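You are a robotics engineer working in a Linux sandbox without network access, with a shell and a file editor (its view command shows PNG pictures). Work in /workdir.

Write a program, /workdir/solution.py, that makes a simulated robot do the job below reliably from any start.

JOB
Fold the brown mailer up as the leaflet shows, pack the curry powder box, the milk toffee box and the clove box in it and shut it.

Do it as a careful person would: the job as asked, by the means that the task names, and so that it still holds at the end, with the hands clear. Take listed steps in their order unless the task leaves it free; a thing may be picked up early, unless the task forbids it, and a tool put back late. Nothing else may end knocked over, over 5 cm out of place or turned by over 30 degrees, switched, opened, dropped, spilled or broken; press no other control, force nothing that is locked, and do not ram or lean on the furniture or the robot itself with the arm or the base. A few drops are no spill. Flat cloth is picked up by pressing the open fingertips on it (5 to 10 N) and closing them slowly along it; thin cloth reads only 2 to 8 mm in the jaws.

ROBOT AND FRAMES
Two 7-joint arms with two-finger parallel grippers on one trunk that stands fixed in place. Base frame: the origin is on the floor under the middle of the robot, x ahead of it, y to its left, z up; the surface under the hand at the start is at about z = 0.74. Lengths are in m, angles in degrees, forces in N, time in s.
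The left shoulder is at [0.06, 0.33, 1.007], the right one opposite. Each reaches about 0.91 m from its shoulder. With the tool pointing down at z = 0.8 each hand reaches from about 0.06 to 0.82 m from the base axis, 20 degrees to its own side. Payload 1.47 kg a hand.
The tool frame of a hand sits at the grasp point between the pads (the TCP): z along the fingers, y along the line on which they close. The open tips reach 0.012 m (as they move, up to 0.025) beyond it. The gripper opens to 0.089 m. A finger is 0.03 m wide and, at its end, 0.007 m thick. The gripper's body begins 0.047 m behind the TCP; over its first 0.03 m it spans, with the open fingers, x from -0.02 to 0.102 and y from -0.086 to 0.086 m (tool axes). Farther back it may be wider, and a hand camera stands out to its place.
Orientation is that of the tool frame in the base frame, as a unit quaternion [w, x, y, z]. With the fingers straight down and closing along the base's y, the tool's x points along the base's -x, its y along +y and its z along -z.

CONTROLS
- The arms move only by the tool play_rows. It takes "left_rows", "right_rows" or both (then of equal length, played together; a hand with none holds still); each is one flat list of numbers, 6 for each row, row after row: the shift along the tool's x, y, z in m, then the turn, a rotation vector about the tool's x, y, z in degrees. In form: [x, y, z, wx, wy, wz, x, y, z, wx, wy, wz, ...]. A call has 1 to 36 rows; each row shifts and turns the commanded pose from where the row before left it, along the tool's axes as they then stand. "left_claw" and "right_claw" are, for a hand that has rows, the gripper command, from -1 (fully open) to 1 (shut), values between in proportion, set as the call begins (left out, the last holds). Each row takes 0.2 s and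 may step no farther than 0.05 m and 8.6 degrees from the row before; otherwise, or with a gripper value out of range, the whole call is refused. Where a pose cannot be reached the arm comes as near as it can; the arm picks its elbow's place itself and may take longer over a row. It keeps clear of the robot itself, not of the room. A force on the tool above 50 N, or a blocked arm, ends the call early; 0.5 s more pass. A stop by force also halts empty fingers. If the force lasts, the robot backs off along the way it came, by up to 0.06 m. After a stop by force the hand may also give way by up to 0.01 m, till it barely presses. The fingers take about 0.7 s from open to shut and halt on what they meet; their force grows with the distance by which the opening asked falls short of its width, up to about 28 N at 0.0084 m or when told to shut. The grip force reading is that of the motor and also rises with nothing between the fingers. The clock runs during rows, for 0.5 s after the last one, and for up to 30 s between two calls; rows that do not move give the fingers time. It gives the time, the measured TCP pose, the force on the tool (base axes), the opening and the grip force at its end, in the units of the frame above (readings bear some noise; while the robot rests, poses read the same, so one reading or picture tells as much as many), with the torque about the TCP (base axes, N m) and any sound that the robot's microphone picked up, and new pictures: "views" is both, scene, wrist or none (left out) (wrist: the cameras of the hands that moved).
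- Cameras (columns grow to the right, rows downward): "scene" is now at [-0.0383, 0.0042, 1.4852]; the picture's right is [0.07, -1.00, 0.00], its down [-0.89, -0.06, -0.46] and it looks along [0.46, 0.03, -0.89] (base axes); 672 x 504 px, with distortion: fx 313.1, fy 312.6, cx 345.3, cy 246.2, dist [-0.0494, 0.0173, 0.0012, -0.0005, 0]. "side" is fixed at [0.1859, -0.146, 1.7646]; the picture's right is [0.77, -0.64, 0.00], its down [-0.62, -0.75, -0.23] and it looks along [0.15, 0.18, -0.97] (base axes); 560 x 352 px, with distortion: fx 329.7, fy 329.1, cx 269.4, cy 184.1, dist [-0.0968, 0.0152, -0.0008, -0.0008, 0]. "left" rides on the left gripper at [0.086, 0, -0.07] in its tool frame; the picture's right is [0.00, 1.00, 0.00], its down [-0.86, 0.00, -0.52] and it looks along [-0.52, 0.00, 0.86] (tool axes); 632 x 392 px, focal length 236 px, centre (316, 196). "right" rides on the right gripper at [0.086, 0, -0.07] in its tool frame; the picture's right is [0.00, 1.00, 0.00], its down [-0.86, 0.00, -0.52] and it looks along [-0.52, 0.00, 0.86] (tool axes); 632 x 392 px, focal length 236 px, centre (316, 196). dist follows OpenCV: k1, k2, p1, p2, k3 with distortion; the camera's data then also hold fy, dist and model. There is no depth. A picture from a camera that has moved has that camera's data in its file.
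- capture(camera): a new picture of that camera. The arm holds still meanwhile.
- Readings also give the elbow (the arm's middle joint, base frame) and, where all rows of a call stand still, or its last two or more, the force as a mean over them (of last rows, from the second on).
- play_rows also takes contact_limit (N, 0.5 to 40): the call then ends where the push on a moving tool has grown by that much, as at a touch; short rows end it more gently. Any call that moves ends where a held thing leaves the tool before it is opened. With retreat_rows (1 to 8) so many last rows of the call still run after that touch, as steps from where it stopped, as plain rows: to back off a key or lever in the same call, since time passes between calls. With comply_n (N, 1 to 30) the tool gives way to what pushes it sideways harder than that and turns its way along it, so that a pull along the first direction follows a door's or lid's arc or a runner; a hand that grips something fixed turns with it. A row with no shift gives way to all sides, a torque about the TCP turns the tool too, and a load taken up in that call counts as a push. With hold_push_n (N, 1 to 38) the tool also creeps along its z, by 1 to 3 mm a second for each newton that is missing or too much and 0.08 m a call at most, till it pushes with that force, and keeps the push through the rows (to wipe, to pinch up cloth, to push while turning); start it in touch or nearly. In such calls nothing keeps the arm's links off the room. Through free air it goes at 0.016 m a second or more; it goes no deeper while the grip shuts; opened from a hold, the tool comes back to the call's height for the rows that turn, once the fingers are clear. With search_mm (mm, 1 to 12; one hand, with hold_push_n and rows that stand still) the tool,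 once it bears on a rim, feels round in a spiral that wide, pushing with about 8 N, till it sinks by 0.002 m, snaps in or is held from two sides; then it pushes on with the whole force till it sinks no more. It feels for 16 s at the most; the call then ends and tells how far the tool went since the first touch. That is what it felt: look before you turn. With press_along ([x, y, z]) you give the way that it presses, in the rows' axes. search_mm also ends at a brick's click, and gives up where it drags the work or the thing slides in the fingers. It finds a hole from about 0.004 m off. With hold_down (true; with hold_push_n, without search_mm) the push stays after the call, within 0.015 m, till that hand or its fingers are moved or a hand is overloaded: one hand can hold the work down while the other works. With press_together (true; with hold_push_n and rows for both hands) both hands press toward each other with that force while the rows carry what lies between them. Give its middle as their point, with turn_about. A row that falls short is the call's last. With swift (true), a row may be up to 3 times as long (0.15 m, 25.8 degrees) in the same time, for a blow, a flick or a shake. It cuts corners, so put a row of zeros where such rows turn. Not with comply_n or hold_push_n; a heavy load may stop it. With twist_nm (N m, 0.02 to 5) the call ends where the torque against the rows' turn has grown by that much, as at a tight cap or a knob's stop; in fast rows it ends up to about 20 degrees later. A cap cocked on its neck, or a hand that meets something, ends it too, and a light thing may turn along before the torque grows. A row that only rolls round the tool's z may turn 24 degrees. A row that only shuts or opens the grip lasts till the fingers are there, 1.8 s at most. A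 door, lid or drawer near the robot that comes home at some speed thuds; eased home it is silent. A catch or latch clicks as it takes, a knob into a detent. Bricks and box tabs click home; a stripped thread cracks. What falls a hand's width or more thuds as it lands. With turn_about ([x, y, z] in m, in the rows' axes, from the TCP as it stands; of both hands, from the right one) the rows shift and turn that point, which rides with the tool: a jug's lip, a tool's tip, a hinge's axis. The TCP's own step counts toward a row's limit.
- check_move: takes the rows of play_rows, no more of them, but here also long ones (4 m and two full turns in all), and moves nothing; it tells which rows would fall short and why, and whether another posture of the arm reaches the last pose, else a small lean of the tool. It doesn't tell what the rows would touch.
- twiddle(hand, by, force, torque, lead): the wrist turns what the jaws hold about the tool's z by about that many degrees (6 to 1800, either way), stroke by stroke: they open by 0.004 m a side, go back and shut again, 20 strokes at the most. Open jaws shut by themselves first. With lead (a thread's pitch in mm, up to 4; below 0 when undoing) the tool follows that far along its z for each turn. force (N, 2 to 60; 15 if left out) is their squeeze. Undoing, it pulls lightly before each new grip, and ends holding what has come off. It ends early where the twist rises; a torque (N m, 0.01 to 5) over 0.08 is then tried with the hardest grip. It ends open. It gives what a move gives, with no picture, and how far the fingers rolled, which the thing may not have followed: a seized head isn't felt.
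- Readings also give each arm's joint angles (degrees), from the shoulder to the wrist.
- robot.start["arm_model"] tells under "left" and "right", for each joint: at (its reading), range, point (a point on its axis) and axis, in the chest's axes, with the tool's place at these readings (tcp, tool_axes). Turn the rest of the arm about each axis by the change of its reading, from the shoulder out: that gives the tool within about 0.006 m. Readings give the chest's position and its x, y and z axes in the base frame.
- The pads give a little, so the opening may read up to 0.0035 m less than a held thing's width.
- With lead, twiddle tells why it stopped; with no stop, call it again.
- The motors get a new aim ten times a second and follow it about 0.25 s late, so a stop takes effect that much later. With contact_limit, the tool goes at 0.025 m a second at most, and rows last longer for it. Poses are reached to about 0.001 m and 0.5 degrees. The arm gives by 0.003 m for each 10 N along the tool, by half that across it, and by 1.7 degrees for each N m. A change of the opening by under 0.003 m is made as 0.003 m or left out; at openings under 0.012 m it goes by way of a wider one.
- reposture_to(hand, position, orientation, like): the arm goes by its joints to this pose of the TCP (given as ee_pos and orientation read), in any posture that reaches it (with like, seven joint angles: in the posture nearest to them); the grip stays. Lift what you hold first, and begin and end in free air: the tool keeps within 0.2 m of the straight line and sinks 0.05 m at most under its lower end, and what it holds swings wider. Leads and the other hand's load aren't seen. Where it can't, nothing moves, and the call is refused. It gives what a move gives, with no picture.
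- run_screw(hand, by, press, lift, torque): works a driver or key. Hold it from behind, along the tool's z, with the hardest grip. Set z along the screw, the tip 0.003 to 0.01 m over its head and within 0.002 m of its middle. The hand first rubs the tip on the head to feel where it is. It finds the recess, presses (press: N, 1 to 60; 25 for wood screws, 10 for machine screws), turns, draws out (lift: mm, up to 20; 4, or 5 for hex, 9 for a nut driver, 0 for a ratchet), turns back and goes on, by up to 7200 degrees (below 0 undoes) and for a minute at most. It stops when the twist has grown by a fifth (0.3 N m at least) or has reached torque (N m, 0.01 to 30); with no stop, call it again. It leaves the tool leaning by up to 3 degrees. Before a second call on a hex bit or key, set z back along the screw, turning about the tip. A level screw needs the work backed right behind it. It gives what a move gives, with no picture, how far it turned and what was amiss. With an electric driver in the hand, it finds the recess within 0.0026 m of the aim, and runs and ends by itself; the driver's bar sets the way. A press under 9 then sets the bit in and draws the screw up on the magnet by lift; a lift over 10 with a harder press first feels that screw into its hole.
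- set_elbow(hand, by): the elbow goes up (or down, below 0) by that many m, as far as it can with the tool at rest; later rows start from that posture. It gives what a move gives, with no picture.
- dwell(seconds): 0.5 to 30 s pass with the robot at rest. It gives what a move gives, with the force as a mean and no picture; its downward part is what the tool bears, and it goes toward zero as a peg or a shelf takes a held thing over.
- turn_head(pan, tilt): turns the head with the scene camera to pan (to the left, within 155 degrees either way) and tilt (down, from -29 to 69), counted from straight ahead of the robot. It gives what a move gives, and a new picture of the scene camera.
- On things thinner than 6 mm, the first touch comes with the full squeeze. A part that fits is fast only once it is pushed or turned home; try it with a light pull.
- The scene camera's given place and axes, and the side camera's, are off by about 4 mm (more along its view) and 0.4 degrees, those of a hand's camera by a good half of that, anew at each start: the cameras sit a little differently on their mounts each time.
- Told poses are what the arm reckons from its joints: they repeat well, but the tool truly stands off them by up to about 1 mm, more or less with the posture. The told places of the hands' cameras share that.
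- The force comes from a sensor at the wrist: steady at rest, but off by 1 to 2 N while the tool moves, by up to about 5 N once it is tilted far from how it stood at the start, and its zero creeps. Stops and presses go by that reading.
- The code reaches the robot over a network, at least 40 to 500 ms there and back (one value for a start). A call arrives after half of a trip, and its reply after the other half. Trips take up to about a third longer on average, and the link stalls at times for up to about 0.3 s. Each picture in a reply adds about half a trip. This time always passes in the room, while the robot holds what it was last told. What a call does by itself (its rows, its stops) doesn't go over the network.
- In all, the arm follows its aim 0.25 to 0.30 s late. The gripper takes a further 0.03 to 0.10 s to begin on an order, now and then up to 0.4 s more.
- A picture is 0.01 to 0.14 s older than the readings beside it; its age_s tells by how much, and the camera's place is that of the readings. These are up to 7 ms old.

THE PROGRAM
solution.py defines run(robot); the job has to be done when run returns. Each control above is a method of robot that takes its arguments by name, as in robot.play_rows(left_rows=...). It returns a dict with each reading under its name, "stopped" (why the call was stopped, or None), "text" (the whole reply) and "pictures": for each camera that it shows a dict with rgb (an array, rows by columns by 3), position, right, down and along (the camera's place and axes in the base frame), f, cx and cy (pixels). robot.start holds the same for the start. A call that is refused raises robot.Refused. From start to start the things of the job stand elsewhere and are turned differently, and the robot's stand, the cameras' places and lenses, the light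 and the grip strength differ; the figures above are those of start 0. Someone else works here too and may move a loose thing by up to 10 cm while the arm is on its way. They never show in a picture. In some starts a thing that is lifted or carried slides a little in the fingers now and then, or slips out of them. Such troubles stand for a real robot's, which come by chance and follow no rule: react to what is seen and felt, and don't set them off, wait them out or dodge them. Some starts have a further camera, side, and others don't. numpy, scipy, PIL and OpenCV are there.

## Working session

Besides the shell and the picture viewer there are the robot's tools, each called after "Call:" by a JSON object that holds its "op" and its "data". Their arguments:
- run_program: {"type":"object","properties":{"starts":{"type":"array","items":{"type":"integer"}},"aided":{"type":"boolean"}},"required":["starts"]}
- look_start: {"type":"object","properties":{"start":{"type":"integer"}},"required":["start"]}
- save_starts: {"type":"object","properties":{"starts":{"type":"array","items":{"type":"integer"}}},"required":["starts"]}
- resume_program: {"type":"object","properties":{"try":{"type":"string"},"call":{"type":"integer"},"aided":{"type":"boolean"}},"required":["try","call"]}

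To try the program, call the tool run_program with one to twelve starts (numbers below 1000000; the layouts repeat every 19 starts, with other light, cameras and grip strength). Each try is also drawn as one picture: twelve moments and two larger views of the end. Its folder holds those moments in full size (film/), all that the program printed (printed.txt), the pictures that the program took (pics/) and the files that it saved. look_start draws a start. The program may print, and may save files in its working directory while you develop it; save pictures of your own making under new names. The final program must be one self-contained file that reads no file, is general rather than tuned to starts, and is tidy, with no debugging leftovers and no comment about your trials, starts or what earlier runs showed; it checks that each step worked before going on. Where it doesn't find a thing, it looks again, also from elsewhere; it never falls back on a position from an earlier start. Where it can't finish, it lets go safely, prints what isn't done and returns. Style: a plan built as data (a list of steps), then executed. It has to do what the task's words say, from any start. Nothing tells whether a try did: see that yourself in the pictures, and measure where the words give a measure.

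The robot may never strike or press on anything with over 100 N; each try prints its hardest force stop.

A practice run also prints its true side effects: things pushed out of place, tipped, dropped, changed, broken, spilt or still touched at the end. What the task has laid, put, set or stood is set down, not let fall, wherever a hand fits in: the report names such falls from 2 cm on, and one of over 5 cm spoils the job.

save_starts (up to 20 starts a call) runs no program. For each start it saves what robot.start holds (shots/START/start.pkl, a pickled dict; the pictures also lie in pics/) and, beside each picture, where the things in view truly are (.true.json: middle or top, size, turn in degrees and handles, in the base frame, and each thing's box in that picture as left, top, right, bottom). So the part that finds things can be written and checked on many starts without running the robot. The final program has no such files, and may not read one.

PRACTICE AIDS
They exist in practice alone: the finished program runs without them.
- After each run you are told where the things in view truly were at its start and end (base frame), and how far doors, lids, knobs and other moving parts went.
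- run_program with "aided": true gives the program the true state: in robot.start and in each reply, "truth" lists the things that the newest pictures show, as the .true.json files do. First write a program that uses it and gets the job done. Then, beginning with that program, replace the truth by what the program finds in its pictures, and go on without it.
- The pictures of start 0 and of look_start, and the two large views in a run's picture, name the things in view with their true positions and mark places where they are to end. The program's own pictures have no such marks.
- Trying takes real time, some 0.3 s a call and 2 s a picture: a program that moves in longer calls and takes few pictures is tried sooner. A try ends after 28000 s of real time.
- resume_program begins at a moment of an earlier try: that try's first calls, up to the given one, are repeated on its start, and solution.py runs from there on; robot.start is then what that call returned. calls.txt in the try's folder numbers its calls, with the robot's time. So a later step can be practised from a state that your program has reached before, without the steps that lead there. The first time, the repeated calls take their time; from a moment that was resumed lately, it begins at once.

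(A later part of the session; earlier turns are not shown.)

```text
truly, parts that move: brown mailer left lid wing turns from 90 (shut) to 0 (open) degrees: 0 at the start, 0 to 151.4 on the way, 89 at the end; brown mailer lid turns from 90 (shut) to 0 (open) degrees: -0 at the start, -1.1 to 91.2 on the way, 91.1 at the end; brown mailer left back ear turns from 90 (shut) to 0 (open) degrees: 0 at the start, -20.4 to 135 on the way, 89.5 at the end; brown mailer back wall turns from 90 (shut) to 0 (open) degrees: -0 at the start, -0 to 145.4 on the way, 91.2 at the end; brown mailer tuck flap turns from 90 (shut) to 0 (open) degrees: -0 at the start, -0 to 122 on the way, 88.4 at the end; brown mailer right inner wall turns from 90 (shut) to 0 (open) degrees: 0 at the start, 0 to 109.4 on the way, 96.6 at the end; brown mailer left inner wall turns from 90 (shut) to 0 (open) degrees: 0 at the start, 0 to 110 on the way, 93 at the end; brown mailer right wall top turns from 90 (shut) to 0 (open) degrees: 0 at the start, -1.1 to 98.5 on the way, 82.7 at the end
pack the milk toffee box: stopped in row 3 (right hand): the held thing left the tool; the commanded pose is now the measured one
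The mailer is folded, packed and shut.

start 193: the program ran to its end; ended at 1268 s after 626 calls; force stops 0; side effects: none; picture: runs/070_start193/film.png
truly, at the start (base frame, m): brown mailer middle [0.341, 0.214, 0.741], turned -70.0 degrees; curry powder box middle [0.281, -0.033, 0.75], turned -108.0 degrees; brown mailer inside top [0.345, 0.215, 0.743], turned -70.0 degrees; milk toffee box middle [0.473, -0.087, 0.749], turned 85.0 degrees; clove box middle [0.355, -0.174, 0.749], turned 33.0 degrees; leaflet middle [0.758, 0.219, 0.873], turned -86.0 degrees; brown mailer tuck flap middle [0.58, 0.3, 0.741], turned to -0.0 degrees (shut 90.0, open 0.0); brown mailer lid middle [0.503, 0.273, 0.741], turned to -0.0 degrees (shut 90.0, open 0.0); brown mailer right lid wing middle [0.54, 0.172, 0.741], turned to 0.0 degrees (shut 90.0, open 0.0); brown mailer left lid wing middle [0.468, 0.373, 0.741], turned to 0.0 degrees (shut 90.0, open 0.0); press spindle middle [0.495, 0.505, 0.789], turned 0.0 degrees; brown mailer back wall middle [0.423, 0.244, 0.741], turned to -0.0 degrees (shut 90.0, open 0.0); spindle holder middle [0.495, 0.505, 0.766], turned -90.0 degrees; brown mailer right back ear middle [0.462, 0.133, 0.741], turned to 0.0 degrees (shut 90.0, open 0.0); brown mailer left back ear middle [0.382, 0.354, 0.741], turned to 0.0 degrees (shut 90.0, open 0.0); brown mailer right inner wall middle [0.407, 0.032, 0.741], turned to 0.0 degrees (shut 90.0, open 0.0)
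truly, at the end (base frame, m): brown mailer middle [0.395, 0.166, 0.741], turned -90.0 degrees; curry powder box middle [0.399, 0.221, 0.753], turned -1.0 degrees; brown mailer inside top [0.399, 0.166, 0.743], turned -90.0 degrees; milk toffee box middle [0.394, 0.109, 0.752], turned -178.0 degrees; clove box middle [0.393, 0.165, 0.752], turned -179.0 degrees; brown mailer left wall top middle [0.394, 0.259, 0.803], turned to 84.2 degrees (shut 90.0, open 0.0); brown mailer right wall top middle [0.395, 0.073, 0.803], turned to 84.4 degrees (shut 90.0, open 0.0); brown mailer left lid wing middle [0.395, 0.251, 0.778], turned to 89.6 degrees (shut 90.0, open 0.0); brown mailer right lid wing middle [0.396, 0.081, 0.778], turned to 89.0 degrees (shut 90.0, open 0.0); brown mailer left outer wall middle [0.394, 0.262, 0.772], turned to 89.6 degrees (shut 90.0, open 0.0); brown mailer right outer wall middle [0.395, 0.07, 0.772], turned to 89.6 degrees (shut 90.0, open 0.0); brown mailer left inner wall middle [0.394, 0.255, 0.773], turned to 95.1 degrees (shut 90.0, open 0.0); brown mailer right inner wall middle [0.395, 0.077, 0.773], turned to 94.9 degrees (shut 90.0, open 0.0); brown mailer left front ear middle [0.362, 0.259, 0.771], turned to 89.5 degrees (shut 90.0, open 0.0); brown mailer right front ear middle [0.363, 0.073, 0.771], turned to 89.5 degrees (shut 90.0, open 0.0); brown mailer left back ear middle [0.425, 0.259, 0.77], turned to 89.5 degrees (shut 90.0, open 0.0)
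truly, parts that move: brown mailer tuck flap turns from 90 (shut) to 0 (open) degrees: -0 at the start, -0.2 to 122.4 on the way, 88.5 at the end; brown mailer lid turns from 90 (shut) to 0 (open) degrees: -0 at the start, -1.1 to 91.2 on the way, 91.1 at the end; brown mailer right lid wing turns from 90 (shut) to 0 (open) degrees: 0 at the start, 0 to 149 on the way, 89 at the end; brown mailer left lid wing turns from 90 (shut) to 0 (open) degrees: 0 at the start, 0 to 153.1 on the way, 89.6 at the end; brown mailer back wall turns from 90 (shut) to 0 (open) degrees: -0 at the start, -0.1 to 146.2 on the way, 91.2 at the end; brown mailer right back ear turns from 90 (shut) to 0 (open) degrees: 0 at the start, -22.3 to 131.7 on the way, 89.5 at the end; brown mailer left back ear turns from 90 (shut) to 0 (open) degrees: 0 at the start, -22.3 to 133.9 on the way, 89.5 at the end; brown mailer right inner wall turns from 90 (shut) to 0 (open) degrees: 0 at the start, 0 to 109.5 on the way, 94.9 at the end
The mailer is folded, packed and shut.

start 194: the program ran to its end; ended at 1324 s after 606 calls; force stops 0; side effects: none; picture: runs/070_start194/film.png
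truly, at the start (base frame, m): brown mailer middle [0.438, 0.212, 0.741], turned -113.0 degrees; curry powder box middle [0.377, -0.115, 0.75], turned -113.0 degrees; brown mailer inside top [0.442, 0.21, 0.743], turned -113.0 degrees; milk toffee box middle [0.469, -0.125, 0.749], turned -71.0 degrees; clove box middle [0.556, -0.093, 0.749], turned 137.0 degrees; cup lid middle [0.585, -0.322, 0.746], turned 90.0 degrees; cup lid middle [0.667, -0.3, 0.746], turned 90.0 degrees; brown mailer front wall middle [0.358, 0.245, 0.741], turned to 0.0 degrees (shut 90.0, open 0.0); cup lid middle [0.581, -0.404, 0.746], turned 90.0 degrees; brown mailer left front ear middle [0.404, 0.353, 0.741], turned to -0.0 degrees (shut 90.0, open 0.0); brown mailer left outer wall middle [0.487, 0.329, 0.741], turned to -0.0 degrees (shut 90.0, open 0.0); brown mailer right front ear middle [0.314, 0.136, 0.741], turned to -0.0 degrees (shut 90.0, open 0.0); brown mailer back wall middle [0.518, 0.178, 0.741], turned to -0.0 degrees (shut 90.0, open 0.0); brown mailer right outer wall middle [0.389, 0.095, 0.741], turned to -0.0 degrees (shut 90.0, open 0.0); brown mailer left wall top middle [0.5, 0.36, 0.741], turned to 0.0 degrees (shut 90.0, open 0.0); brown mailer left back ear middle [0.562, 0.287, 0.741], turned to 0.0 degrees (shut 90.0, open 0.0)
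truly, at the end (base frame, m): brown mailer middle [0.401, 0.168, 0.741], turned -90.0 degrees; curry powder box middle [0.404, 0.224, 0.753], turned -1.0 degrees; brown mailer inside top [0.405, 0.168, 0.743], turned -90.0 degrees; milk toffee box middle [0.401, 0.113, 0.752], turned 1.0 degrees; clove box middle [0.401, 0.168, 0.752], turned -179.0 degrees; brown mailer left wall top middle [0.401, 0.261, 0.803], turned to 85.7 degrees (shut 90.0, open 0.0); brown mailer right wall top middle [0.401, 0.076, 0.803], turned to 83.1 degrees (shut 90.0, open 0.0); brown mailer left lid wing middle [0.401, 0.253, 0.778], turned to 90.1 degrees (shut 90.0, open 0.0); brown mailer right lid wing middle [0.401, 0.084, 0.778], turned to 91.2 degrees (shut 90.0, open 0.0); brown mailer left outer wall middle [0.401, 0.264, 0.772], turned to 89.6 degrees (shut 90.0, open 0.0); brown mailer left inner wall middle [0.401, 0.257, 0.773], turned to 93.6 degrees (shut 90.0, open 0.0); brown mailer right outer wall middle [0.401, 0.072, 0.772], turned to 89.6 degrees (shut 90.0, open 0.0); brown mailer right inner wall middle [0.401, 0.079, 0.773], turned to 96.2 degrees (shut 90.0, open 0.0); brown mailer left front ear middle [0.369, 0.261, 0.771], turned to 89.5 degrees (shut 90.0, open 0.0); brown mailer right front ear middle [0.369, 0.076, 0.771], turned to 89.5 degrees (shut 90.0, open 0.0); brown mailer left back ear middle [0.432, 0.261, 0.77], turned to 89.5 degrees (shut 90.0, open 0.0)
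truly, parts that move: brown mailer front wall turns from 90 (shut) to 0 (open) degrees: 0 at the start, 0 to 141 on the way, 89.2 at the end; brown mailer left front ear turns from 90 (shut) to 0 (open) degrees: -0 at the start, -12.7 to 139.4 on the way, 89.5 at the end; brown mailer left outer wall turns from 90 (shut) to 0 (open) degrees: -0 at the start, -0 to 90.4 on the way, 89.6 at the end; brown mailer right front ear turns from 90 (shut) to 0 (open) degrees: -0 at the start, -12.7 to 138 on the way, 89.5 at the end; brown mailer back wall turns from 90 (shut) to 0 (open) degrees: -0 at the start, -0.1 to 145.8 on the way, 91.2 at the end; brown mailer right outer wall turns from 90 (shut) to 0 (open) degrees: -0 at the start, -1.9 to 90.4 on the way, 89.6 at the end; brown mailer left wall top turns from 90 (shut) to 0 (open) degrees: 0 at the start, 0 to 98.9 on the way, 85.7 at the end; brown mailer left back ear turns from 90 (shut) to 0 (open) degrees: 0 at the start, -21.2 to 130.8 on the way, 89.5 at the end
The mailer is folded, packed and shut.

start 195: the program ran to its end; ended at 1288 s after 650 calls; force stops 0; side effects: none; picture: runs/070_start195/film.png
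truly, at the start (base frame, m): brown mailer middle [0.365, 0.168, 0.741], turned -102.0 degrees; curry powder box middle [0.295, -0.126, 0.75], turned 116.0 degrees; brown mailer inside top [0.369, 0.167, 0.743], turned -102.0 degrees; milk toffee box middle [0.62, -0.108, 0.749], turned -75.0 degrees; clove box middle [0.452, -0.088, 0.749], turned -144.0 degrees; cup lid middle [0.485, -0.322, 0.746], turned 90.0 degrees; brown mailer back wall middle [0.451, 0.15, 0.741], turned to -0.0 degrees (shut 90.0, open 0.0); brown mailer left back ear middle [0.473, 0.265, 0.741], turned to 0.0 degrees (shut 90.0, open 0.0); cup lid middle [0.567, -0.3, 0.746], turned 90.0 degrees; brown mailer left outer wall middle [0.391, 0.292, 0.741], turned to -0.0 degrees (shut 90.0, open 0.0); brown mailer right inner wall middle [0.325, -0.021, 0.741], turned to 0.0 degrees (shut 90.0, open 0.0); brown mailer lid middle [0.534, 0.132, 0.741], turned to -0.0 degrees (shut 90.0, open 0.0); brown mailer left wall top middle [0.399, 0.325, 0.741], turned to 0.0 degrees (shut 90.0, open 0.0); brown mailer front wall middle [0.28, 0.186, 0.741], turned to 0.0 degrees (shut 90.0, open 0.0); brown mailer left lid wing middle [0.557, 0.237, 0.741], turned to 0.0 degrees (shut 90.0, open 0.0); brown mailer left front ear middle [0.306, 0.301, 0.741], turned to -0.0 degrees (shut 90.0, open 0.0)
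truly, at the end (base frame, m): brown mailer middle [0.415, 0.156, 0.741], turned -90.0 degrees; curry powder box middle [0.417, 0.211, 0.753], turned -179.0 degrees; brown mailer inside top [0.419, 0.156, 0.743], turned -90.0 degrees; milk toffee box middle [0.415, 0.099, 0.752], turned 1.0 degrees; clove box middle [0.416, 0.155, 0.752], turned 1.0 degrees; brown mailer left wall top middle [0.414, 0.249, 0.803], turned to 85.1 degrees (shut 90.0, open 0.0); brown mailer right wall top middle [0.415, 0.063, 0.803], turned to 83.0 degrees (shut 90.0, open 0.0); brown mailer left lid wing middle [0.415, 0.24, 0.778], turned to 90.7 degrees (shut 90.0, open 0.0); brown mailer right lid wing middle [0.416, 0.071, 0.778], turned to 89.1 degrees (shut 90.0, open 0.0); brown mailer left outer wall middle [0.414, 0.252, 0.772], turned to 89.6 degrees (shut 90.0, open 0.0); brown mailer left inner wall middle [0.414, 0.245, 0.773], turned to 94.2 degrees (shut 90.0, open 0.0); brown mailer right outer wall middle [0.415, 0.06, 0.772], turned to 89.6 degrees (shut 90.0, open 0.0); brown mailer left front ear middle [0.382, 0.249, 0.771], turned to 89.5 degrees (shut 90.0, open 0.0); brown mailer right inner wall middle [0.415, 0.067, 0.773], turned to 96.3 degrees (shut 90.0, open 0.0); brown mailer right front ear middle [0.383, 0.063, 0.771], turned to 89.5 degrees (shut 90.0, open 0.0); brown mailer left back ear middle [0.445, 0.249, 0.77], turned to 89.5 degrees (shut 90.0, open 0.0)
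truly, parts that move: brown mailer back wall turns from 90 (shut) to 0 (open) degrees: -0 at the start, -0.1 to 146.1 on the way, 91.2 at the end; brown mailer left back ear turns from 90 (shut) to 0 (open) degrees: 0 at the start, -22.1 to 135.3 on the way, 89.5 at the end; brown mailer left outer wall turns from 90 (shut) to 0 (open) degrees: -0 at the start, -0 to 90.4 on the way, 89.6 at the end; brown mailer right inner wall turns from 90 (shut) to 0 (open) degrees: 0 at the start, 0 to 109 on the way, 96.3 at the end; brown mailer lid turns from 90 (shut) to 0 (open) degrees: -0 at the start, -0.9 to 91.2 on the way, 91.1 at the end; brown mailer left wall top turns from 90 (shut) to 0 (open) degrees: 0 at the start, 0 to 98.7 on the way, 85.1 at the end; brown mailer front wall turns from 90 (shut) to 0 (open) degrees: 0 at the start, 0 to 142.1 on the way, 89.2 at the end; brown mailer left lid wing turns from 90 (shut) to 0 (open) degrees: 0 at the start, -0.1 to 155.1 on the way, 90.7 at the end
The mailer is folded, packed and shut.

start 196: the program ran to its end; ended at 1416 s after 715 calls; force stops 0; side effects: none; picture: runs/070_start196/film.png
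truly, at the start (base frame, m): brown mailer middle [0.373, 0.201, 0.741], turned -100.0 degrees; curry powder box middle [0.313, -0.089, 0.75], turned 121.0 degrees; brown mailer inside top [0.377, 0.2, 0.743], turned -100.0 degrees; milk toffee box middle [0.53, -0.024, 0.749], turned -25.0 degrees; clove box middle [0.469, -0.117, 0.749], turned -96.0 degrees; cup lid middle [0.485, -0.322, 0.746], turned 90.0 degrees; brown mailer right inner wall middle [0.34, 0.01, 0.741], turned to 0.0 degrees (shut 90.0, open 0.0); cup lid middle [0.567, -0.3, 0.746], turned 90.0 degrees; brown mailer left outer wall middle [0.394, 0.326, 0.741], turned to -0.0 degrees (shut 90.0, open 0.0); brown mailer back wall middle [0.459, 0.186, 0.741], turned to -0.0 degrees (shut 90.0, open 0.0); brown mailer left back ear middle [0.477, 0.302, 0.741], turned to 0.0 degrees (shut 90.0, open 0.0); brown mailer right wall top middle [0.345, 0.043, 0.741], turned to 0.0 degrees (shut 90.0, open 0.0); brown mailer front wall middle [0.287, 0.216, 0.741], turned to 0.0 degrees (shut 90.0, open 0.0); brown mailer right back ear middle [0.437, 0.071, 0.741], turned to 0.0 degrees (shut 90.0, open 0.0); brown mailer left wall top middle [0.4, 0.359, 0.741], turned to 0.0 degrees (shut 90.0, open 0.0); brown mailer left front ear middle [0.309, 0.331, 0.741], turned to -0.0 degrees (shut 90.0, open 0.0)
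truly, at the end (base frame, m): brown mailer middle [0.394, 0.16, 0.741], turned -90.0 degrees; curry powder box middle [0.397, 0.215, 0.753], turned 180.0 degrees; brown mailer inside top [0.398, 0.16, 0.743], turned -90.0 degrees; milk toffee box middle [0.392, 0.102, 0.752], turned 1.0 degrees; clove box middle [0.393, 0.159, 0.752], turned 0.0 degrees; brown mailer right wall top middle [0.393, 0.067, 0.803], turned to 83.3 degrees (shut 90.0, open 0.0); brown mailer left wall top middle [0.395, 0.252, 0.803], turned to 87.6 degrees (shut 90.0, open 0.0); brown mailer right lid wing middle [0.394, 0.075, 0.778], turned to 89.0 degrees (shut 90.0, open 0.0); brown mailer left lid wing middle [0.395, 0.244, 0.778], turned to 89.0 degrees (shut 90.0, open 0.0); brown mailer right outer wall middle [0.393, 0.064, 0.772], turned to 89.6 degrees (shut 90.0, open 0.0); brown mailer right inner wall middle [0.393, 0.071, 0.773], turned to 96.0 degrees (shut 90.0, open 0.0); brown mailer left outer wall middle [0.395, 0.256, 0.772], turned to 89.5 degrees (shut 90.0, open 0.0); brown mailer right front ear middle [0.361, 0.067, 0.771], turned to 89.5 degrees (shut 90.0, open 0.0); brown mailer left inner wall middle [0.395, 0.249, 0.773], turned to 91.7 degrees (shut 90.0, open 0.0); brown mailer left front ear middle [0.363, 0.253, 0.771], turned to 89.5 degrees (shut 90.0, open 0.0); brown mailer right back ear middle [0.424, 0.067, 0.77], turned to 89.5 degrees (shut 90.0, open 0.0)
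truly, parts that move: brown mailer right inner wall turns from 90 (shut) to 0 (open) degrees: 0 at the start, 0 to 109.5 on the way, 96 at the end; brown mailer left outer wall turns from 90 (shut) to 0 (open) degrees: -0 at the start, -0 to 90.4 on the way, 89.5 at the end; brown mailer back wall turns from 90 (shut) to 0 (open) degrees: -0 at the start, -0.1 to 145.9 on the way, 91.2 at the end; brown mailer left back ear turns from 90 (shut) to 0 (open) degrees: 0 at the start, -21.8 to 134.6 on the way, 89.5 at the end; brown mailer right wall top turns from 90 (shut) to 0 (open) degrees: 0 at the start, -1.1 to 98.3 on the way, 83.3 at the end; brown mailer front wall turns from 90 (shut) to 0 (open) degrees: 0 at the start, 0 to 141.9 on the way, 89.2 at the end; brown mailer right back ear turns from 90 (shut) to 0 (open) degrees: 0 at the start, -21.8 to 130.4 on the way, 89.5 at the end; brown mailer left wall top turns from 90 (shut) to 0 (open) degrees: 0 at the start, 0 to 99 on the way, 87.6 at the end
pack the milk toffee box: stopped in row 1 (right hand): the held thing left the tool; the commanded pose is now the measured one
pack the milk toffee box: stopped in row 15 (right hand): the held thing left the tool; the commanded pose is now the measured one
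The mailer is folded, packed and shut.

start 197: the program ran to its end; ended at 1489 s after 656 calls; force stops 0; side effects: none; picture: runs/070_start197/film.png
truly, at the start (base frame, m): brown mailer middle [0.323, 0.092, 0.741], turned -88.0 degrees; curry powder box middle [0.294, -0.196, 0.75], turned -86.0 degrees; brown mailer inside top [0.327, 0.092, 0.743], turned -88.0 degrees; milk toffee box middle [0.381, -0.247, 0.749], turned 159.0 degrees; clove box middle [0.592, -0.241, 0.749], turned 134.0 degrees; brown mailer lid middle [0.495, 0.098, 0.741], turned to -0.0 degrees (shut 90.0, open 0.0); brown mailer back wall middle [0.41, 0.095, 0.741], turned to -0.0 degrees (shut 90.0, open 0.0); brown mailer right lid wing middle [0.5, -0.009, 0.741], turned to 0.0 degrees (shut 90.0, open 0.0); brown mailer right back ear middle [0.413, -0.023, 0.741], turned to 0.0 degrees (shut 90.0, open 0.0); brown mailer tuck flap middle [0.577, 0.101, 0.741], turned to -0.0 degrees (shut 90.0, open 0.0); brown mailer left lid wing middle [0.492, 0.205, 0.741], turned to 0.0 degrees (shut 90.0, open 0.0); brown mailer left back ear middle [0.404, 0.212, 0.741], turned to 0.0 degrees (shut 90.0, open 0.0); brown mailer right outer wall middle [0.328, -0.035, 0.741], turned to -0.0 degrees (shut 90.0, open 0.0); brown mailer left outer wall middle [0.318, 0.218, 0.741], turned to -0.0 degrees (shut 90.0, open 0.0); brown mailer right wall top middle [0.329, -0.069, 0.741], turned to 0.0 degrees (shut 90.0, open 0.0); brown mailer left wall top middle [0.317, 0.252, 0.741], turned to 0.0 degrees (shut 90.0, open 0.0)
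truly, at the end (base frame, m): brown mailer middle [0.374, 0.103, 0.741], turned -86.0 degrees; curry powder box middle [0.372, 0.159, 0.753], turned 3.0 degrees; brown mailer inside top [0.378, 0.103, 0.743], turned -86.0 degrees; milk toffee box middle [0.378, 0.048, 0.752], turned -176.0 degrees; clove box middle [0.374, 0.104, 0.752], turned -177.0 degrees; brown mailer right wall top middle [0.38, 0.011, 0.803], turned to 83.0 degrees (shut 90.0, open 0.0); brown mailer left wall top middle [0.367, 0.196, 0.803], turned to 86.6 degrees (shut 90.0, open 0.0); brown mailer right lid wing middle [0.38, 0.019, 0.778], turned to 90.6 degrees (shut 90.0, open 0.0); brown mailer left lid wing middle [0.368, 0.187, 0.778], turned to 90.4 degrees (shut 90.0, open 0.0); brown mailer right outer wall middle [0.38, 0.007, 0.772], turned to 89.6 degrees (shut 90.0, open 0.0); brown mailer left outer wall middle [0.367, 0.199, 0.772], turned to 89.6 degrees (shut 90.0, open 0.0); brown mailer right inner wall middle [0.38, 0.014, 0.773], turned to 96.2 degrees (shut 90.0, open 0.0); brown mailer left inner wall middle [0.368, 0.192, 0.773], turned to 92.7 degrees (shut 90.0, open 0.0); brown mailer right front ear middle [0.348, 0.008, 0.771], turned to 89.5 degrees (shut 90.0, open 0.0); brown mailer left front ear middle [0.335, 0.193, 0.771], turned to 89.5 degrees (shut 90.0, open 0.0); brown mailer right back ear middle [0.411, 0.013, 0.77], turned to 89.5 degrees (shut 90.0, open 0.0)
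truly, parts that move: brown mailer lid turns from 90 (shut) to 0 (open) degrees: -0 at the start, -0.7 to 91.2 on the way, 91.1 at the end; brown mailer back wall turns from 90 (shut) to 0 (open) degrees: -0 at the start, -0 to 146.2 on the way, 91.2 at the end; brown mailer right lid wing turns from 90 (shut) to 0 (open) degrees: 0 at the start, 0 to 154.2 on the way, 90.6 at the end; brown mailer right back ear turns from 90 (shut) to 0 (open) degrees: 0 at the start, -22.3 to 134.3 on the way, 89.5 at the end; brown mailer tuck flap turns from 90 (shut) to 0 (open) degrees: -0 at the start, -0 to 122.7 on the way, 88.5 at the end; brown mailer left lid wing turns from 90 (shut) to 0 (open) degrees: 0 at the start, -0.1 to 153.9 on the way, 90.4 at the end; brown mailer left back ear turns from 90 (shut) to 0 (open) degrees: 0 at the start, -22.3 to 132.6 on the way, 89.5 at the end; brown mailer right outer wall turns from 90 (shut) to 0 (open) degrees: -0 at the start, -2.1 to 90.4 on the way, 89.6 at the end
pack the curry powder box: stopped in row 23 (right hand): the held thing left the tool; the commanded pose is now the measured one
The mailer is folded, packed and shut.

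start 198: the program ran to its end; ended at 1319 s after 677 calls; force stops 0; side effects: none; picture: runs/070_start198/film.png
truly, at the start (base frame, m): brown mailer middle [0.331, 0.185, 0.741], turned -84.0 degrees; curry powder box middle [0.589, -0.056, 0.75], turned -118.0 degrees; brown mailer inside top [0.335, 0.186, 0.743], turned -84.0 degrees; milk toffee box middle [0.368, -0.068, 0.749], turned -158.0 degrees; clove box middle [0.468, -0.082, 0.749], turned 108.0 degrees; brown mailer back wall middle [0.418, 0.194, 0.741], turned to -0.0 degrees (shut 90.0, open 0.0); brown mailer right inner wall middle [0.35, -0.007, 0.741], turned to 0.0 degrees (shut 90.0, open 0.0); brown mailer left back ear middle [0.405, 0.31, 0.741], turned to 0.0 degrees (shut 90.0, open 0.0); brown mailer lid middle [0.503, 0.202, 0.741], turned to -0.0 degrees (shut 90.0, open 0.0); brown mailer right back ear middle [0.428, 0.077, 0.741], turned to 0.0 degrees (shut 90.0, open 0.0); cup lid middle [0.535, -0.272, 0.746], turned 90.0 degrees; brown mailer right wall top middle [0.347, 0.026, 0.741], turned to 0.0 degrees (shut 90.0, open 0.0); brown mailer right lid wing middle [0.514, 0.096, 0.741], turned to 0.0 degrees (shut 90.0, open 0.0); brown mailer left lid wing middle [0.493, 0.309, 0.741], turned to 0.0 degrees (shut 90.0, open 0.0); brown mailer left outer wall middle [0.319, 0.311, 0.741], turned to -0.0 degrees (shut 90.0, open 0.0); cup lid middle [0.617, -0.25, 0.746], turned 90.0 degrees
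truly, at the end (base frame, m): brown mailer middle [0.405, 0.197, 0.741], turned -82.0 degrees; curry powder box middle [0.401, 0.253, 0.753], turned 7.0 degrees; brown mailer inside top [0.409, 0.198, 0.743], turned -82.0 degrees; milk toffee box middle [0.413, 0.143, 0.752], turned -172.0 degrees; clove box middle [0.404, 0.198, 0.752], turned 8.0 degrees; brown mailer right wall top middle [0.418, 0.106, 0.803], turned to 83.2 degrees (shut 90.0, open 0.0); brown mailer left wall top middle [0.392, 0.289, 0.803], turned to 86.0 degrees (shut 90.0, open 0.0); brown mailer right lid wing middle [0.418, 0.114, 0.778], turned to 91.7 degrees (shut 90.0, open 0.0); brown mailer left lid wing middle [0.393, 0.281, 0.778], turned to 89.7 degrees (shut 90.0, open 0.0); brown mailer right outer wall middle [0.419, 0.102, 0.772], turned to 89.6 degrees (shut 90.0, open 0.0); brown mailer right inner wall middle [0.418, 0.109, 0.773], turned to 96.1 degrees (shut 90.0, open 0.0); brown mailer left outer wall middle [0.391, 0.292, 0.772], turned to 89.6 degrees (shut 90.0, open 0.0); brown mailer right front ear middle [0.387, 0.101, 0.771], turned to 89.5 degrees (shut 90.0, open 0.0); brown mailer left inner wall middle [0.392, 0.285, 0.773], turned to 93.3 degrees (shut 90.0, open 0.0); brown mailer left front ear middle [0.36, 0.284, 0.771], turned to 89.5 degrees (shut 90.0, open 0.0); brown mailer right back ear middle [0.449, 0.11, 0.77], turned to 89.5 degrees (shut 90.0, open 0.0)
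truly, parts that move: brown mailer back wall turns from 90 (shut) to 0 (open) degrees: -0 at the start, -0 to 146.7 on the way, 91.2 at the end; brown mailer right inner wall turns from 90 (shut) to 0 (open) degrees: 0 at the start, 0 to 108.3 on the way, 96.1 at the end; brown mailer left back ear turns from 90 (shut) to 0 (open) degrees: 0 at the start, -23.6 to 135.3 on the way, 89.5 at the end; brown mailer lid turns from 90 (shut) to 0 (open) degrees: -0 at the start, -1 to 91.2 on the way, 91.1 at the end; brown mailer right back ear turns from 90 (shut) to 0 (open) degrees: 0 at the start, -23.6 to 132.9 on the way, 89.5 at the end; brown mailer right wall top turns from 90 (shut) to 0 (open) degrees: 0 at the start, -1.1 to 98.7 on the way, 83.2 at the end; brown mailer right lid wing turns from 90 (shut) to 0 (open) degrees: 0 at the start, 0 to 157 on the way, 91.7 at the end; brown mailer left lid wing turns from 90 (shut) to 0 (open) degrees: 0 at the start, 0 to 153.6 on the way, 89.7 at the end
The mailer is folded, packed and shut.

start 199: the program ran to its end; ended at 1397 s after 677 calls; force stops 0; side effects: none; picture: runs/070_start199/film.png
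truly, at the start (base frame, m): brown mailer middle [0.337, 0.163, 0.741], turned -98.0 degrees; curry powder box middle [0.524, -0.062, 0.75], turned 18.0 degrees; brown mailer inside top [0.341, 0.162, 0.743], turned -98.0 degrees; milk toffee box middle [0.406, -0.136, 0.749], turned 9.0 degrees; clove box middle [0.547, -0.166, 0.749], turned -154.0 degrees; brown mailer left lid wing middle [0.523, 0.245, 0.741], turned to 0.0 degrees (shut 90.0, open 0.0); brown mailer lid middle [0.508, 0.14, 0.741], turned to -0.0 degrees (shut 90.0, open 0.0); brown mailer left back ear middle [0.437, 0.268, 0.741], turned to 0.0 degrees (shut 90.0, open 0.0); brown mailer back wall middle [0.423, 0.151, 0.741], turned to -0.0 degrees (shut 90.0, open 0.0); brown mailer tuck flap middle [0.589, 0.129, 0.741], turned to -0.0 degrees (shut 90.0, open 0.0); brown mailer left outer wall middle [0.354, 0.288, 0.741], turned to -0.0 degrees (shut 90.0, open 0.0); brown mailer right lid wing middle [0.494, 0.033, 0.741], turned to 0.0 degrees (shut 90.0, open 0.0); brown mailer left wall top middle [0.358, 0.322, 0.741], turned to 0.0 degrees (shut 90.0, open 0.0); brown mailer right back ear middle [0.406, 0.035, 0.741], turned to 0.0 degrees (shut 90.0, open 0.0); brown mailer left inner wall middle [0.363, 0.355, 0.741], turned to 0.0 degrees (shut 90.0, open 0.0); leaflet middle [0.77, 0.078, 0.873], turned -91.0 degrees
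truly, at the end (base frame, m): brown mailer middle [0.404, 0.152, 0.741], turned -77.0 degrees; curry powder box middle [0.396, 0.208, 0.753], turned 9.0 degrees; brown mailer inside top [0.408, 0.153, 0.743], turned -77.0 degrees; milk toffee box middle [0.417, 0.1, 0.752], turned 17.0 degrees; clove box middle [0.403, 0.152, 0.752], turned -167.0 degrees; brown mailer left wall top middle [0.383, 0.242, 0.803], turned to 84.7 degrees (shut 90.0, open 0.0); brown mailer right wall top middle [0.424, 0.061, 0.803], turned to 82.4 degrees (shut 90.0, open 0.0); brown mailer left lid wing middle [0.386, 0.235, 0.778], turned to 89.3 degrees (shut 90.0, open 0.0); brown mailer right lid wing middle [0.423, 0.069, 0.778], turned to 89.7 degrees (shut 90.0, open 0.0); brown mailer left outer wall middle [0.383, 0.245, 0.772], turned to 89.6 degrees (shut 90.0, open 0.0); brown mailer right outer wall middle [0.424, 0.058, 0.772], turned to 89.6 degrees (shut 90.0, open 0.0); brown mailer left inner wall middle [0.384, 0.239, 0.773], turned to 94.6 degrees (shut 90.0, open 0.0); brown mailer right inner wall middle [0.423, 0.065, 0.773], turned to 96.8 degrees (shut 90.0, open 0.0); brown mailer left front ear middle [0.352, 0.235, 0.771], turned to 89.5 degrees (shut 90.0, open 0.0); brown mailer right front ear middle [0.393, 0.054, 0.771], turned to 89.5 degrees (shut 90.0, open 0.0); brown mailer left back ear middle [0.414, 0.249, 0.77], turned to 89.5 degrees (shut 90.0, open 0.0)
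truly, parts that move: brown mailer left lid wing turns from 90 (shut) to 0 (open) degrees: 0 at the start, -0.1 to 152.7 on the way, 89.3 at the end; brown mailer lid turns from 90 (shut) to 0 (open) degrees: -0 at the start, -1 to 91.3 on the way, 91.1 at the end; brown mailer left back ear turns from 90 (shut) to 0 (open) degrees: 0 at the start, -22.2 to 132.5 on the way, 89.5 at the end; brown mailer back wall turns from 90 (shut) to 0 (open) degrees: -0 at the start, -0 to 146.1 on the way, 91.2 at the end; brown mailer tuck flap turns from 90 (shut) to 0 (open) degrees: -0 at the start, -0.5 to 119.5 on the way, 88.4 at the end; brown mailer left outer wall turns from 90 (shut) to 0 (open) degrees: -0 at the start, -0 to 90.3 on the way, 89.6 at the end; brown mailer right lid wing turns from 90 (shut) to 0 (open) degrees: 0 at the start, 0 to 153 on the way, 89.7 at the end; brown mailer left wall top turns from 90 (shut) to 0 (open) degrees: 0 at the start, 0 to 98.7 on the way, 84.7 at the end
pack the clove box: stopped in row 4 (right hand): the force on the tool changed by as much as was asked; the commanded pose now lies on the row's line, as far along as the tool got
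The mailer is folded, packed and shut.

start 200: the program ran to its end; ended at 1286 s after 641 calls; force stops 0; side effects: none; picture: runs/070_start200/film.png
truly, at the start (base frame, m): brown mailer middle [0.397, 0.142, 0.741], turned -60.0 degrees; curry powder box middle [0.383, -0.155, 0.75], turned 84.0 degrees; brown mailer inside top [0.4, 0.144, 0.743], turned -60.0 degrees; milk toffee box middle [0.517, -0.117, 0.749], turned 173.0 degrees; clove box middle [0.527, -0.213, 0.749], turned -154.0 degrees; brown mailer back wall middle [0.473, 0.186, 0.741], turned to -0.0 degrees (shut 90.0, open 0.0); brown mailer left back ear middle [0.413, 0.287, 0.741], turned to 0.0 degrees (shut 90.0, open 0.0); brown mailer left outer wall middle [0.334, 0.252, 0.741], turned to -0.0 degrees (shut 90.0, open 0.0); brown mailer lid middle [0.546, 0.228, 0.741], turned to -0.0 degrees (shut 90.0, open 0.0); brown mailer front wall middle [0.322, 0.099, 0.741], turned to 0.0 degrees (shut 90.0, open 0.0); brown mailer right back ear middle [0.53, 0.083, 0.741], turned to 0.0 degrees (shut 90.0, open 0.0); brown mailer right outer wall middle [0.46, 0.033, 0.741], turned to -0.0 degrees (shut 90.0, open 0.0); brown mailer right inner wall middle [0.494, -0.026, 0.741], turned to 0.0 degrees (shut 90.0, open 0.0); brown mailer left wall top middle [0.317, 0.281, 0.741], turned to 0.0 degrees (shut 90.0, open 0.0); brown mailer right front ear middle [0.381, -0.002, 0.741], turned to -0.0 degrees (shut 90.0, open 0.0); brown mailer left lid wing middle [0.493, 0.321, 0.741], turned to 0.0 degrees (shut 90.0, open 0.0)
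truly, at the end (base frame, m): brown mailer middle [0.378, 0.122, 0.741], turned -90.0 degrees; curry powder box middle [0.383, 0.177, 0.753], turned 179.0 degrees; brown mailer inside top [0.382, 0.122, 0.743], turned -90.0 degrees; milk toffee box middle [0.379, 0.065, 0.752], turned -177.0 degrees; clove box middle [0.38, 0.122, 0.752], turned 0.0 degrees; brown mailer left wall top middle [0.378, 0.214, 0.803], turned to 88.4 degrees (shut 90.0, open 0.0); brown mailer right wall top middle [0.377, 0.029, 0.803], turned to 83.3 degrees (shut 90.0, open 0.0); brown mailer left lid wing middle [0.379, 0.206, 0.778], turned to 89.4 degrees (shut 90.0, open 0.0); brown mailer right lid wing middle [0.378, 0.037, 0.778], turned to 89.4 degrees (shut 90.0, open 0.0); brown mailer left outer wall middle [0.378, 0.218, 0.772], turned to 89.5 degrees (shut 90.0, open 0.0); brown mailer right outer wall middle [0.377, 0.026, 0.772], turned to 89.6 degrees (shut 90.0, open 0.0); brown mailer right inner wall middle [0.377, 0.033, 0.773], turned to 96.0 degrees (shut 90.0, open 0.0); brown mailer left inner wall middle [0.378, 0.211, 0.773], turned to 90.9 degrees (shut 90.0, open 0.0); brown mailer left front ear middle [0.346, 0.214, 0.771], turned to 89.5 degrees (shut 90.0, open 0.0); brown mailer right front ear middle [0.345, 0.029, 0.771], turned to 89.5 degrees (shut 90.0, open 0.0); brown mailer left back ear middle [0.409, 0.214, 0.77], turned to 89.5 degrees (shut 90.0, open 0.0)
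truly, parts that move: brown mailer back wall turns from 90 (shut) to 0 (open) degrees: -0 at the start, -0.1 to 145.7 on the way, 91.2 at the end; brown mailer left back ear turns from 90 (shut) to 0 (open) degrees: 0 at the start, -21.3 to 135 on the way, 89.5 at the end; brown mailer left outer wall turns from 90 (shut) to 0 (open) degrees: -0 at the start, -0 to 90.4 on the way, 89.5 at the end; brown mailer lid turns from 90 (shut) to 0 (open) degrees: -0 at the start, -1.5 to 91.2 on the way, 91.1 at the end; brown mailer front wall turns from 90 (shut) to 0 (open) degrees: 0 at the start, 0 to 144.1 on the way, 89.2 at the end; brown mailer right back ear turns from 90 (shut) to 0 (open) degrees: 0 at the start, -21.3 to 133.6 on the way, 89.5 at the end; brown mailer right outer wall turns from 90 (shut) to 0 (open) degrees: -0 at the start, -2.2 to 90.4 on the way, 89.6 at the end; brown mailer right inner wall turns from 90 (shut) to 0 (open) degrees: 0 at the start, 0 to 109.2 on the way, 96 at the end
The mailer is folded, packed and shut.

start 201: the program ran to its end; ended at 1581 s after 701 calls; force stops 1, the hardest at 50 N; side effects: none; picture: runs/070_start201/film.png
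truly, at the start (base frame, m): brown mailer middle [0.427, 0.208, 0.741], turned -82.0 degrees; curry powder box middle [0.334, -0.08, 0.75], turned -175.0 degrees; brown mailer inside top [0.431, 0.209, 0.743], turned -82.0 degrees; milk toffee box middle [0.37, -0.202, 0.749], turned 85.0 degrees; clove box middle [0.605, 0.03, 0.749], turned 93.0 degrees; brown mailer left outer wall middle [0.41, 0.334, 0.741], turned to -0.0 degrees (shut 90.0, open 0.0); brown mailer left wall top middle [0.406, 0.367, 0.741], turned to 0.0 degrees (shut 90.0, open 0.0); brown mailer left back ear middle [0.496, 0.336, 0.741], turned to 0.0 degrees (shut 90.0, open 0.0); brown mailer left inner wall middle [0.401, 0.4, 0.741], turned to 0.0 degrees (shut 90.0, open 0.0); brown mailer left front ear middle [0.327, 0.313, 0.741], turned to -0.0 degrees (shut 90.0, open 0.0); press spindle middle [0.545, 0.505, 0.789], turned 0.0 degrees; brown mailer back wall middle [0.514, 0.22, 0.741], turned to -0.0 degrees (shut 90.0, open 0.0); brown mailer front wall middle [0.341, 0.197, 0.741], turned to 0.0 degrees (shut 90.0, open 0.0); brown mailer right inner wall middle [0.453, 0.016, 0.741], turned to 0.0 degrees (shut 90.0, open 0.0); brown mailer left lid wing middle [0.584, 0.337, 0.741], turned to 0.0 degrees (shut 90.0, open 0.0); cup lid middle [0.535, -0.322, 0.746], turned 90.0 degrees
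truly, at the end (base frame, m): brown mailer middle [0.397, 0.168, 0.741], turned -89.0 degrees; curry powder box middle [0.4, 0.222, 0.753], turned -180.0 degrees; brown mailer inside top [0.401, 0.168, 0.743], turned -89.0 degrees; milk toffee box middle [0.398, 0.112, 0.752], turned -177.0 degrees; clove box middle [0.398, 0.167, 0.752], turned -179.0 degrees; brown mailer left wall top middle [0.396, 0.26, 0.803], turned to 85.4 degrees (shut 90.0, open 0.0); brown mailer right wall top middle [0.398, 0.075, 0.803], turned to 84.5 degrees (shut 90.0, open 0.0); brown mailer left lid wing middle [0.396, 0.252, 0.778], turned to 91.7 degrees (shut 90.0, open 0.0); brown mailer right lid wing middle [0.398, 0.083, 0.778], turned to 89.0 degrees (shut 90.0, open 0.0); brown mailer left outer wall middle [0.396, 0.264, 0.772], turned to 89.6 degrees (shut 90.0, open 0.0); brown mailer left inner wall middle [0.396, 0.257, 0.773], turned to 93.9 degrees (shut 90.0, open 0.0); brown mailer left front ear middle [0.364, 0.26, 0.771], turned to 89.5 degrees (shut 90.0, open 0.0); brown mailer right outer wall middle [0.398, 0.072, 0.772], turned to 89.6 degrees (shut 90.0, open 0.0); brown mailer right inner wall middle [0.397, 0.079, 0.773], turned to 94.8 degrees (shut 90.0, open 0.0); brown mailer right front ear middle [0.366, 0.075, 0.771], turned to 89.5 degrees (shut 90.0, open 0.0); brown mailer left back ear middle [0.426, 0.261, 0.77], turned to 89.5 degrees (shut 90.0, open 0.0)
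truly, parts that move: brown mailer left outer wall turns from 90 (shut) to 0 (open) degrees: -0 at the start, -0 to 90.4 on the way, 89.6 at the end; brown mailer left wall top turns from 90 (shut) to 0 (open) degrees: 0 at the start, 0 to 99 on the way, 85.4 at the end; brown mailer left back ear turns from 90 (shut) to 0 (open) degrees: 0 at the start, -21.6 to 134.6 on the way, 89.5 at the end; brown mailer left inner wall turns from 90 (shut) to 0 (open) degrees: 0 at the start, 0 to 109.7 on the way, 93.9 at the end; brown mailer left front ear turns from 90 (shut) to 0 (open) degrees: -0 at the start, -13.1 to 139.3 on the way, 89.5 at the end; brown mailer back wall turns from 90 (shut) to 0 (open) degrees: -0 at the start, -0.1 to 145.9 on the way, 91.2 at the end; brown mailer front wall turns from 90 (shut) to 0 (open) degrees: 0 at the start, 0 to 141.2 on the way, 89.2 at the end; brown mailer right inner wall turns from 90 (shut) to 0 (open) degrees: 0 at the start, 0 to 108.9 on the way, 94.8 at the end
fold the left ears in: stopped in row 4 (right hand): the force on the tool passed its limit at 50 N (the readings are from after the stop); the commanded pose is now the measured one
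The mailer is folded, packed and shut.
```

View /workdir/runs/070_start191/film.png

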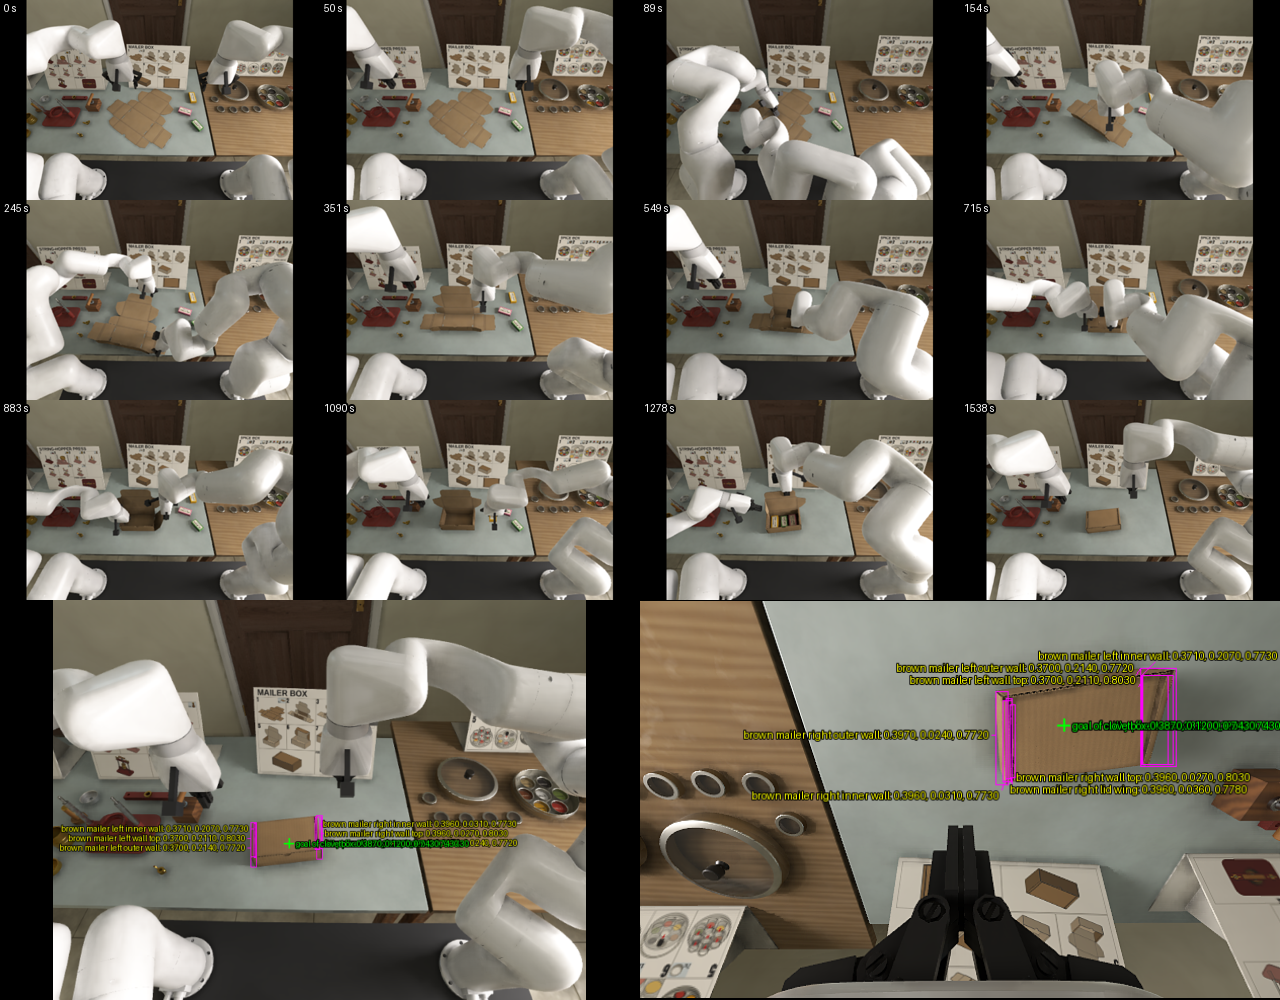

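```bash
cd /workdir; ls runs/070_start191 runs/070_start191/pics | head -20; cat tools/r.sh; cat tools/b.sh; cat dev/drive.py; wc dev/*; grep -n "set_elbow" runs/070_start201/calls.txt | head -30
```

```text
runs/070_start191:
calls.txt
film
film.png
pics
printed.txt
solution.py

runs/070_start191/pics:
000_left.json
000_left.png
000_right.json
000_right.png
000_scene.json
000_scene.png
000_side.json
000_side.png
001_scene.json
001_scene.png
006_left.json
# usage: r.sh run start step [until] : build solution.py that resumes at this step of that run
cd /workdir; python3 - "$@" <<'PY'
import sys,glob,base64,zlib,pickle,os,re
run=[r for r in glob.glob(f'runs/{int(sys.argv[1]):03d}_*') if re.search(r'start%s(\D|$)'%sys.argv[2],r)][0]; z=open(f'{run}/state_{int(sys.argv[3]):02d}.z','rb').read()
src=''.join(open(f).read() for f in sorted(glob.glob('src/*.py'))+['dev/hook.py','dev/drive.py'])
until=sys.argv[4] if len(sys.argv)>4 else '99'
src=src.replace('#RESUME_HERE',f"RESUME='{base64.b64encode(z).decode()}'; UNTIL={until}")
open('solution.py','w').write(src); compile(src,'s','exec')
print('try',os.path.basename(run),'call',pickle.loads(zlib.decompress(z))['n'],len(z))
PY
cd /workdir; cat src/*.py "$@" > solution.py; python3 -m py_compile solution.py
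import base64, zlib, traceback
RESUME=None; UNTIL=99
#RESUME_HERE
_locate=Job.locate; _fitted=Job.fitted; _best=Table.best_place; _gauge=Job.gauge; _paths=Arms.paths; _choose=choose_grasp
def print(*a): log('!!',*[str(x)[:170] for x in a], '@',SPY.n, ' '.join(f'{f.name}:{f.lineno}' for f in traceback.extract_tb(sys.exc_info()[2])[1:5]))
def fitted(self,*a):
    f=_fitted(self,*a); self.lastfit=f; return f
Job.fitted=fitted
def spied(self,hand,doubtful=()):
    try: r=_locate(self,hand,doubtful)
    finally:
        f=self.lastfit; log('   >>',self.robot.n,hand.name[0],f.body.place,'err',self.robot.error(f.body),'sup %.2f'%f.support,np.array([f.doubt[k] for k in('x','y','yaw')]),self.robot.angles())
    return r
Job.locate=spied
def gauge(self,views,choices):
    _gauge(self,views,choices); log('   GAUGE',{k:self.mailer.state[k] for k in choices[0]},self.robot.angles())
Job.gauge=gauge
def best(self,now,needs,fp,boxes,sh):
    g=_best(self,now,needs,fp,boxes,sh); p=np.array([now if g is None else g]); br=self.box_room(boxes)
    log('   PLACE',now,'->',g,'crowding',self.crowding(p,fp,br),self.crowding(p,needs.zones,br),'depth',self.depth(p)); return g
Table.best_place=best
def choose_grasp(job,name,*a):
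    h=_choose(job,name,*a); t=job.robot.truth.get(name); b=job.boxes[name]
    log('   GRASP',name,np.array(h),b.place,'err',t and np.array([*(b.place[:2]-1000*np.array(t['centre'][:2])),wrapped(b.place[2]-t['yaw'],180)])); return h
def paths(goals,*a):
    r=_paths(goals,*a)
    for h,p in r.items(): SPY.rows.append((SPY.step,SPY.n,h.name,np.array(p),max(h.gap,h.opening()),xyz(SPY.job.mailer)))
    return r
Arms.paths=staticmethod(paths)
def snapshot(job):
    t=job.table and dict(job.table.__dict__,grid=job.table.grid[[0,-1]][:,[0,-1]].mean((0,1)),room={k:np.packbits(v<0) for k,v in job.table.room.items()})
    return dict(state=job.mailer.state,table=t,boxes={k:(b.state,box_size(b)) for k,b in job.boxes.items()},packed=job.packed,head=job.head.__dict__,hands={s:(h.camera.__dict__,h.aim,h.gap) for s,h in job.hands.items()})
def restore(job,d):
    job.mailer.state=d['state']; job.packed=d['packed']; job.head.__dict__=d['head']
    if d['table']:
        T=job.table=Table.__new__(Table); T.__dict__=d['table']; T.grid=level_grid(T.grid,600,T.CELL); n=len(T.grid)
        T.room={k:T.distances(np.unpackbits(v)[:n*n].reshape(n,n)>0) for k,v in T.room.items()}
    for k,(st,q) in d['boxes'].items():
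        b=Body({"box":Panel(None,(0,0),0,mirrored([(-q[0]/2,q[1]/2),(q[0]/2,q[1]/2)]))},q[2],0); b.state=st; job.boxes[k]=b
    for s,(c,aim,gap) in d['hands'].items(): h=job.hands[s]; h.camera.__dict__=c; h.aim=aim; h.gap=gap; h.resync()
def run(robot):
    global SPY
    SPY=robot=Spy(robot); job=Job(robot); robot.job=job; robot.rows=[]; first=0
    if RESUME:
        d=pickle.loads(zlib.decompress(base64.b64decode(RESUME))); restore(job,d); first=d['step']; robot.n=d['n']
    try:
        for i,step in list(enumerate(PLAN))[first:UNTIL]:
            open(f'state_{i:02d}.z','wb').write(zlib.compress(pickle.dumps(snapshot(job)|dict(step=i,n=robot.n)))); robot.step=i
            log('==',i,step.name,'n',robot.n,'t %.0f'%job.arms.reply['t'])
            if not carry_out(job,step): log('== GAVE UP',robot.angles()); break
        else: log('== END',robot.angles())
    except Exception as e:
        log('== FAILED',traceback.format_exc()[-700:]); robot.capture(camera='scene'); log(robot.angles())
    pickle.dump(robot.track,open('track.pkl','wb')); pickle.dump(robot.rows,open('rows.pkl','wb'))
   27   101  1917 dev/chk.py
   54   192  3544 dev/drive.py
   18    20   916 dev/e1.py
    7    22   374 dev/e10.py
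   13    35   681 dev/e11.py
    7    22   375 dev/e12.py
    7    22   337 dev/e13.py
   28    71  1507 dev/e14.py
   27    67  1601 dev/e15.py
    7    27   505 dev/e16.py
    2     4    53 dev/e17.py
   22    47  1070 dev/e2.py
   17    28   803 dev/e3.py
   30    57  1714 dev/e4.py
   20    33  1132 dev/e5.py
   33    62  1888 dev/e6.py
   30    78  1629 dev/e7.py
   24    61  1315 dev/e8.py
   12    41   778 dev/e9.py
  200   513 10761 dev/fold.py
   53   272  3833 dev/hook.py
   40   120  2032 dev/lib0.py
  114   518  6952 dev/lib1.py
   11    34   493 dev/lidtrace.py
   74   239  5889 dev/shut.py
   11    30   438 dev/trace.py
   29   108  2062 dev/x1.py
    6    29   347 dev/x2.py
   22    62  1620 dev/x3.py
   12    43   902 dev/x4.py
  957  2958 57468 total
85:85 203.8 s set_elbow
87:87 207.4 s set_elbow
89:89 211.1 s set_elbow
204:204 525.9 s set_elbow
206:206 529.5 s set_elbow
208:208 533.1 s set_elbow
379:379 921.1 s set_elbow
573:573 1304.1 s set_elbow
602:602 1367.7 s set_elbow
```

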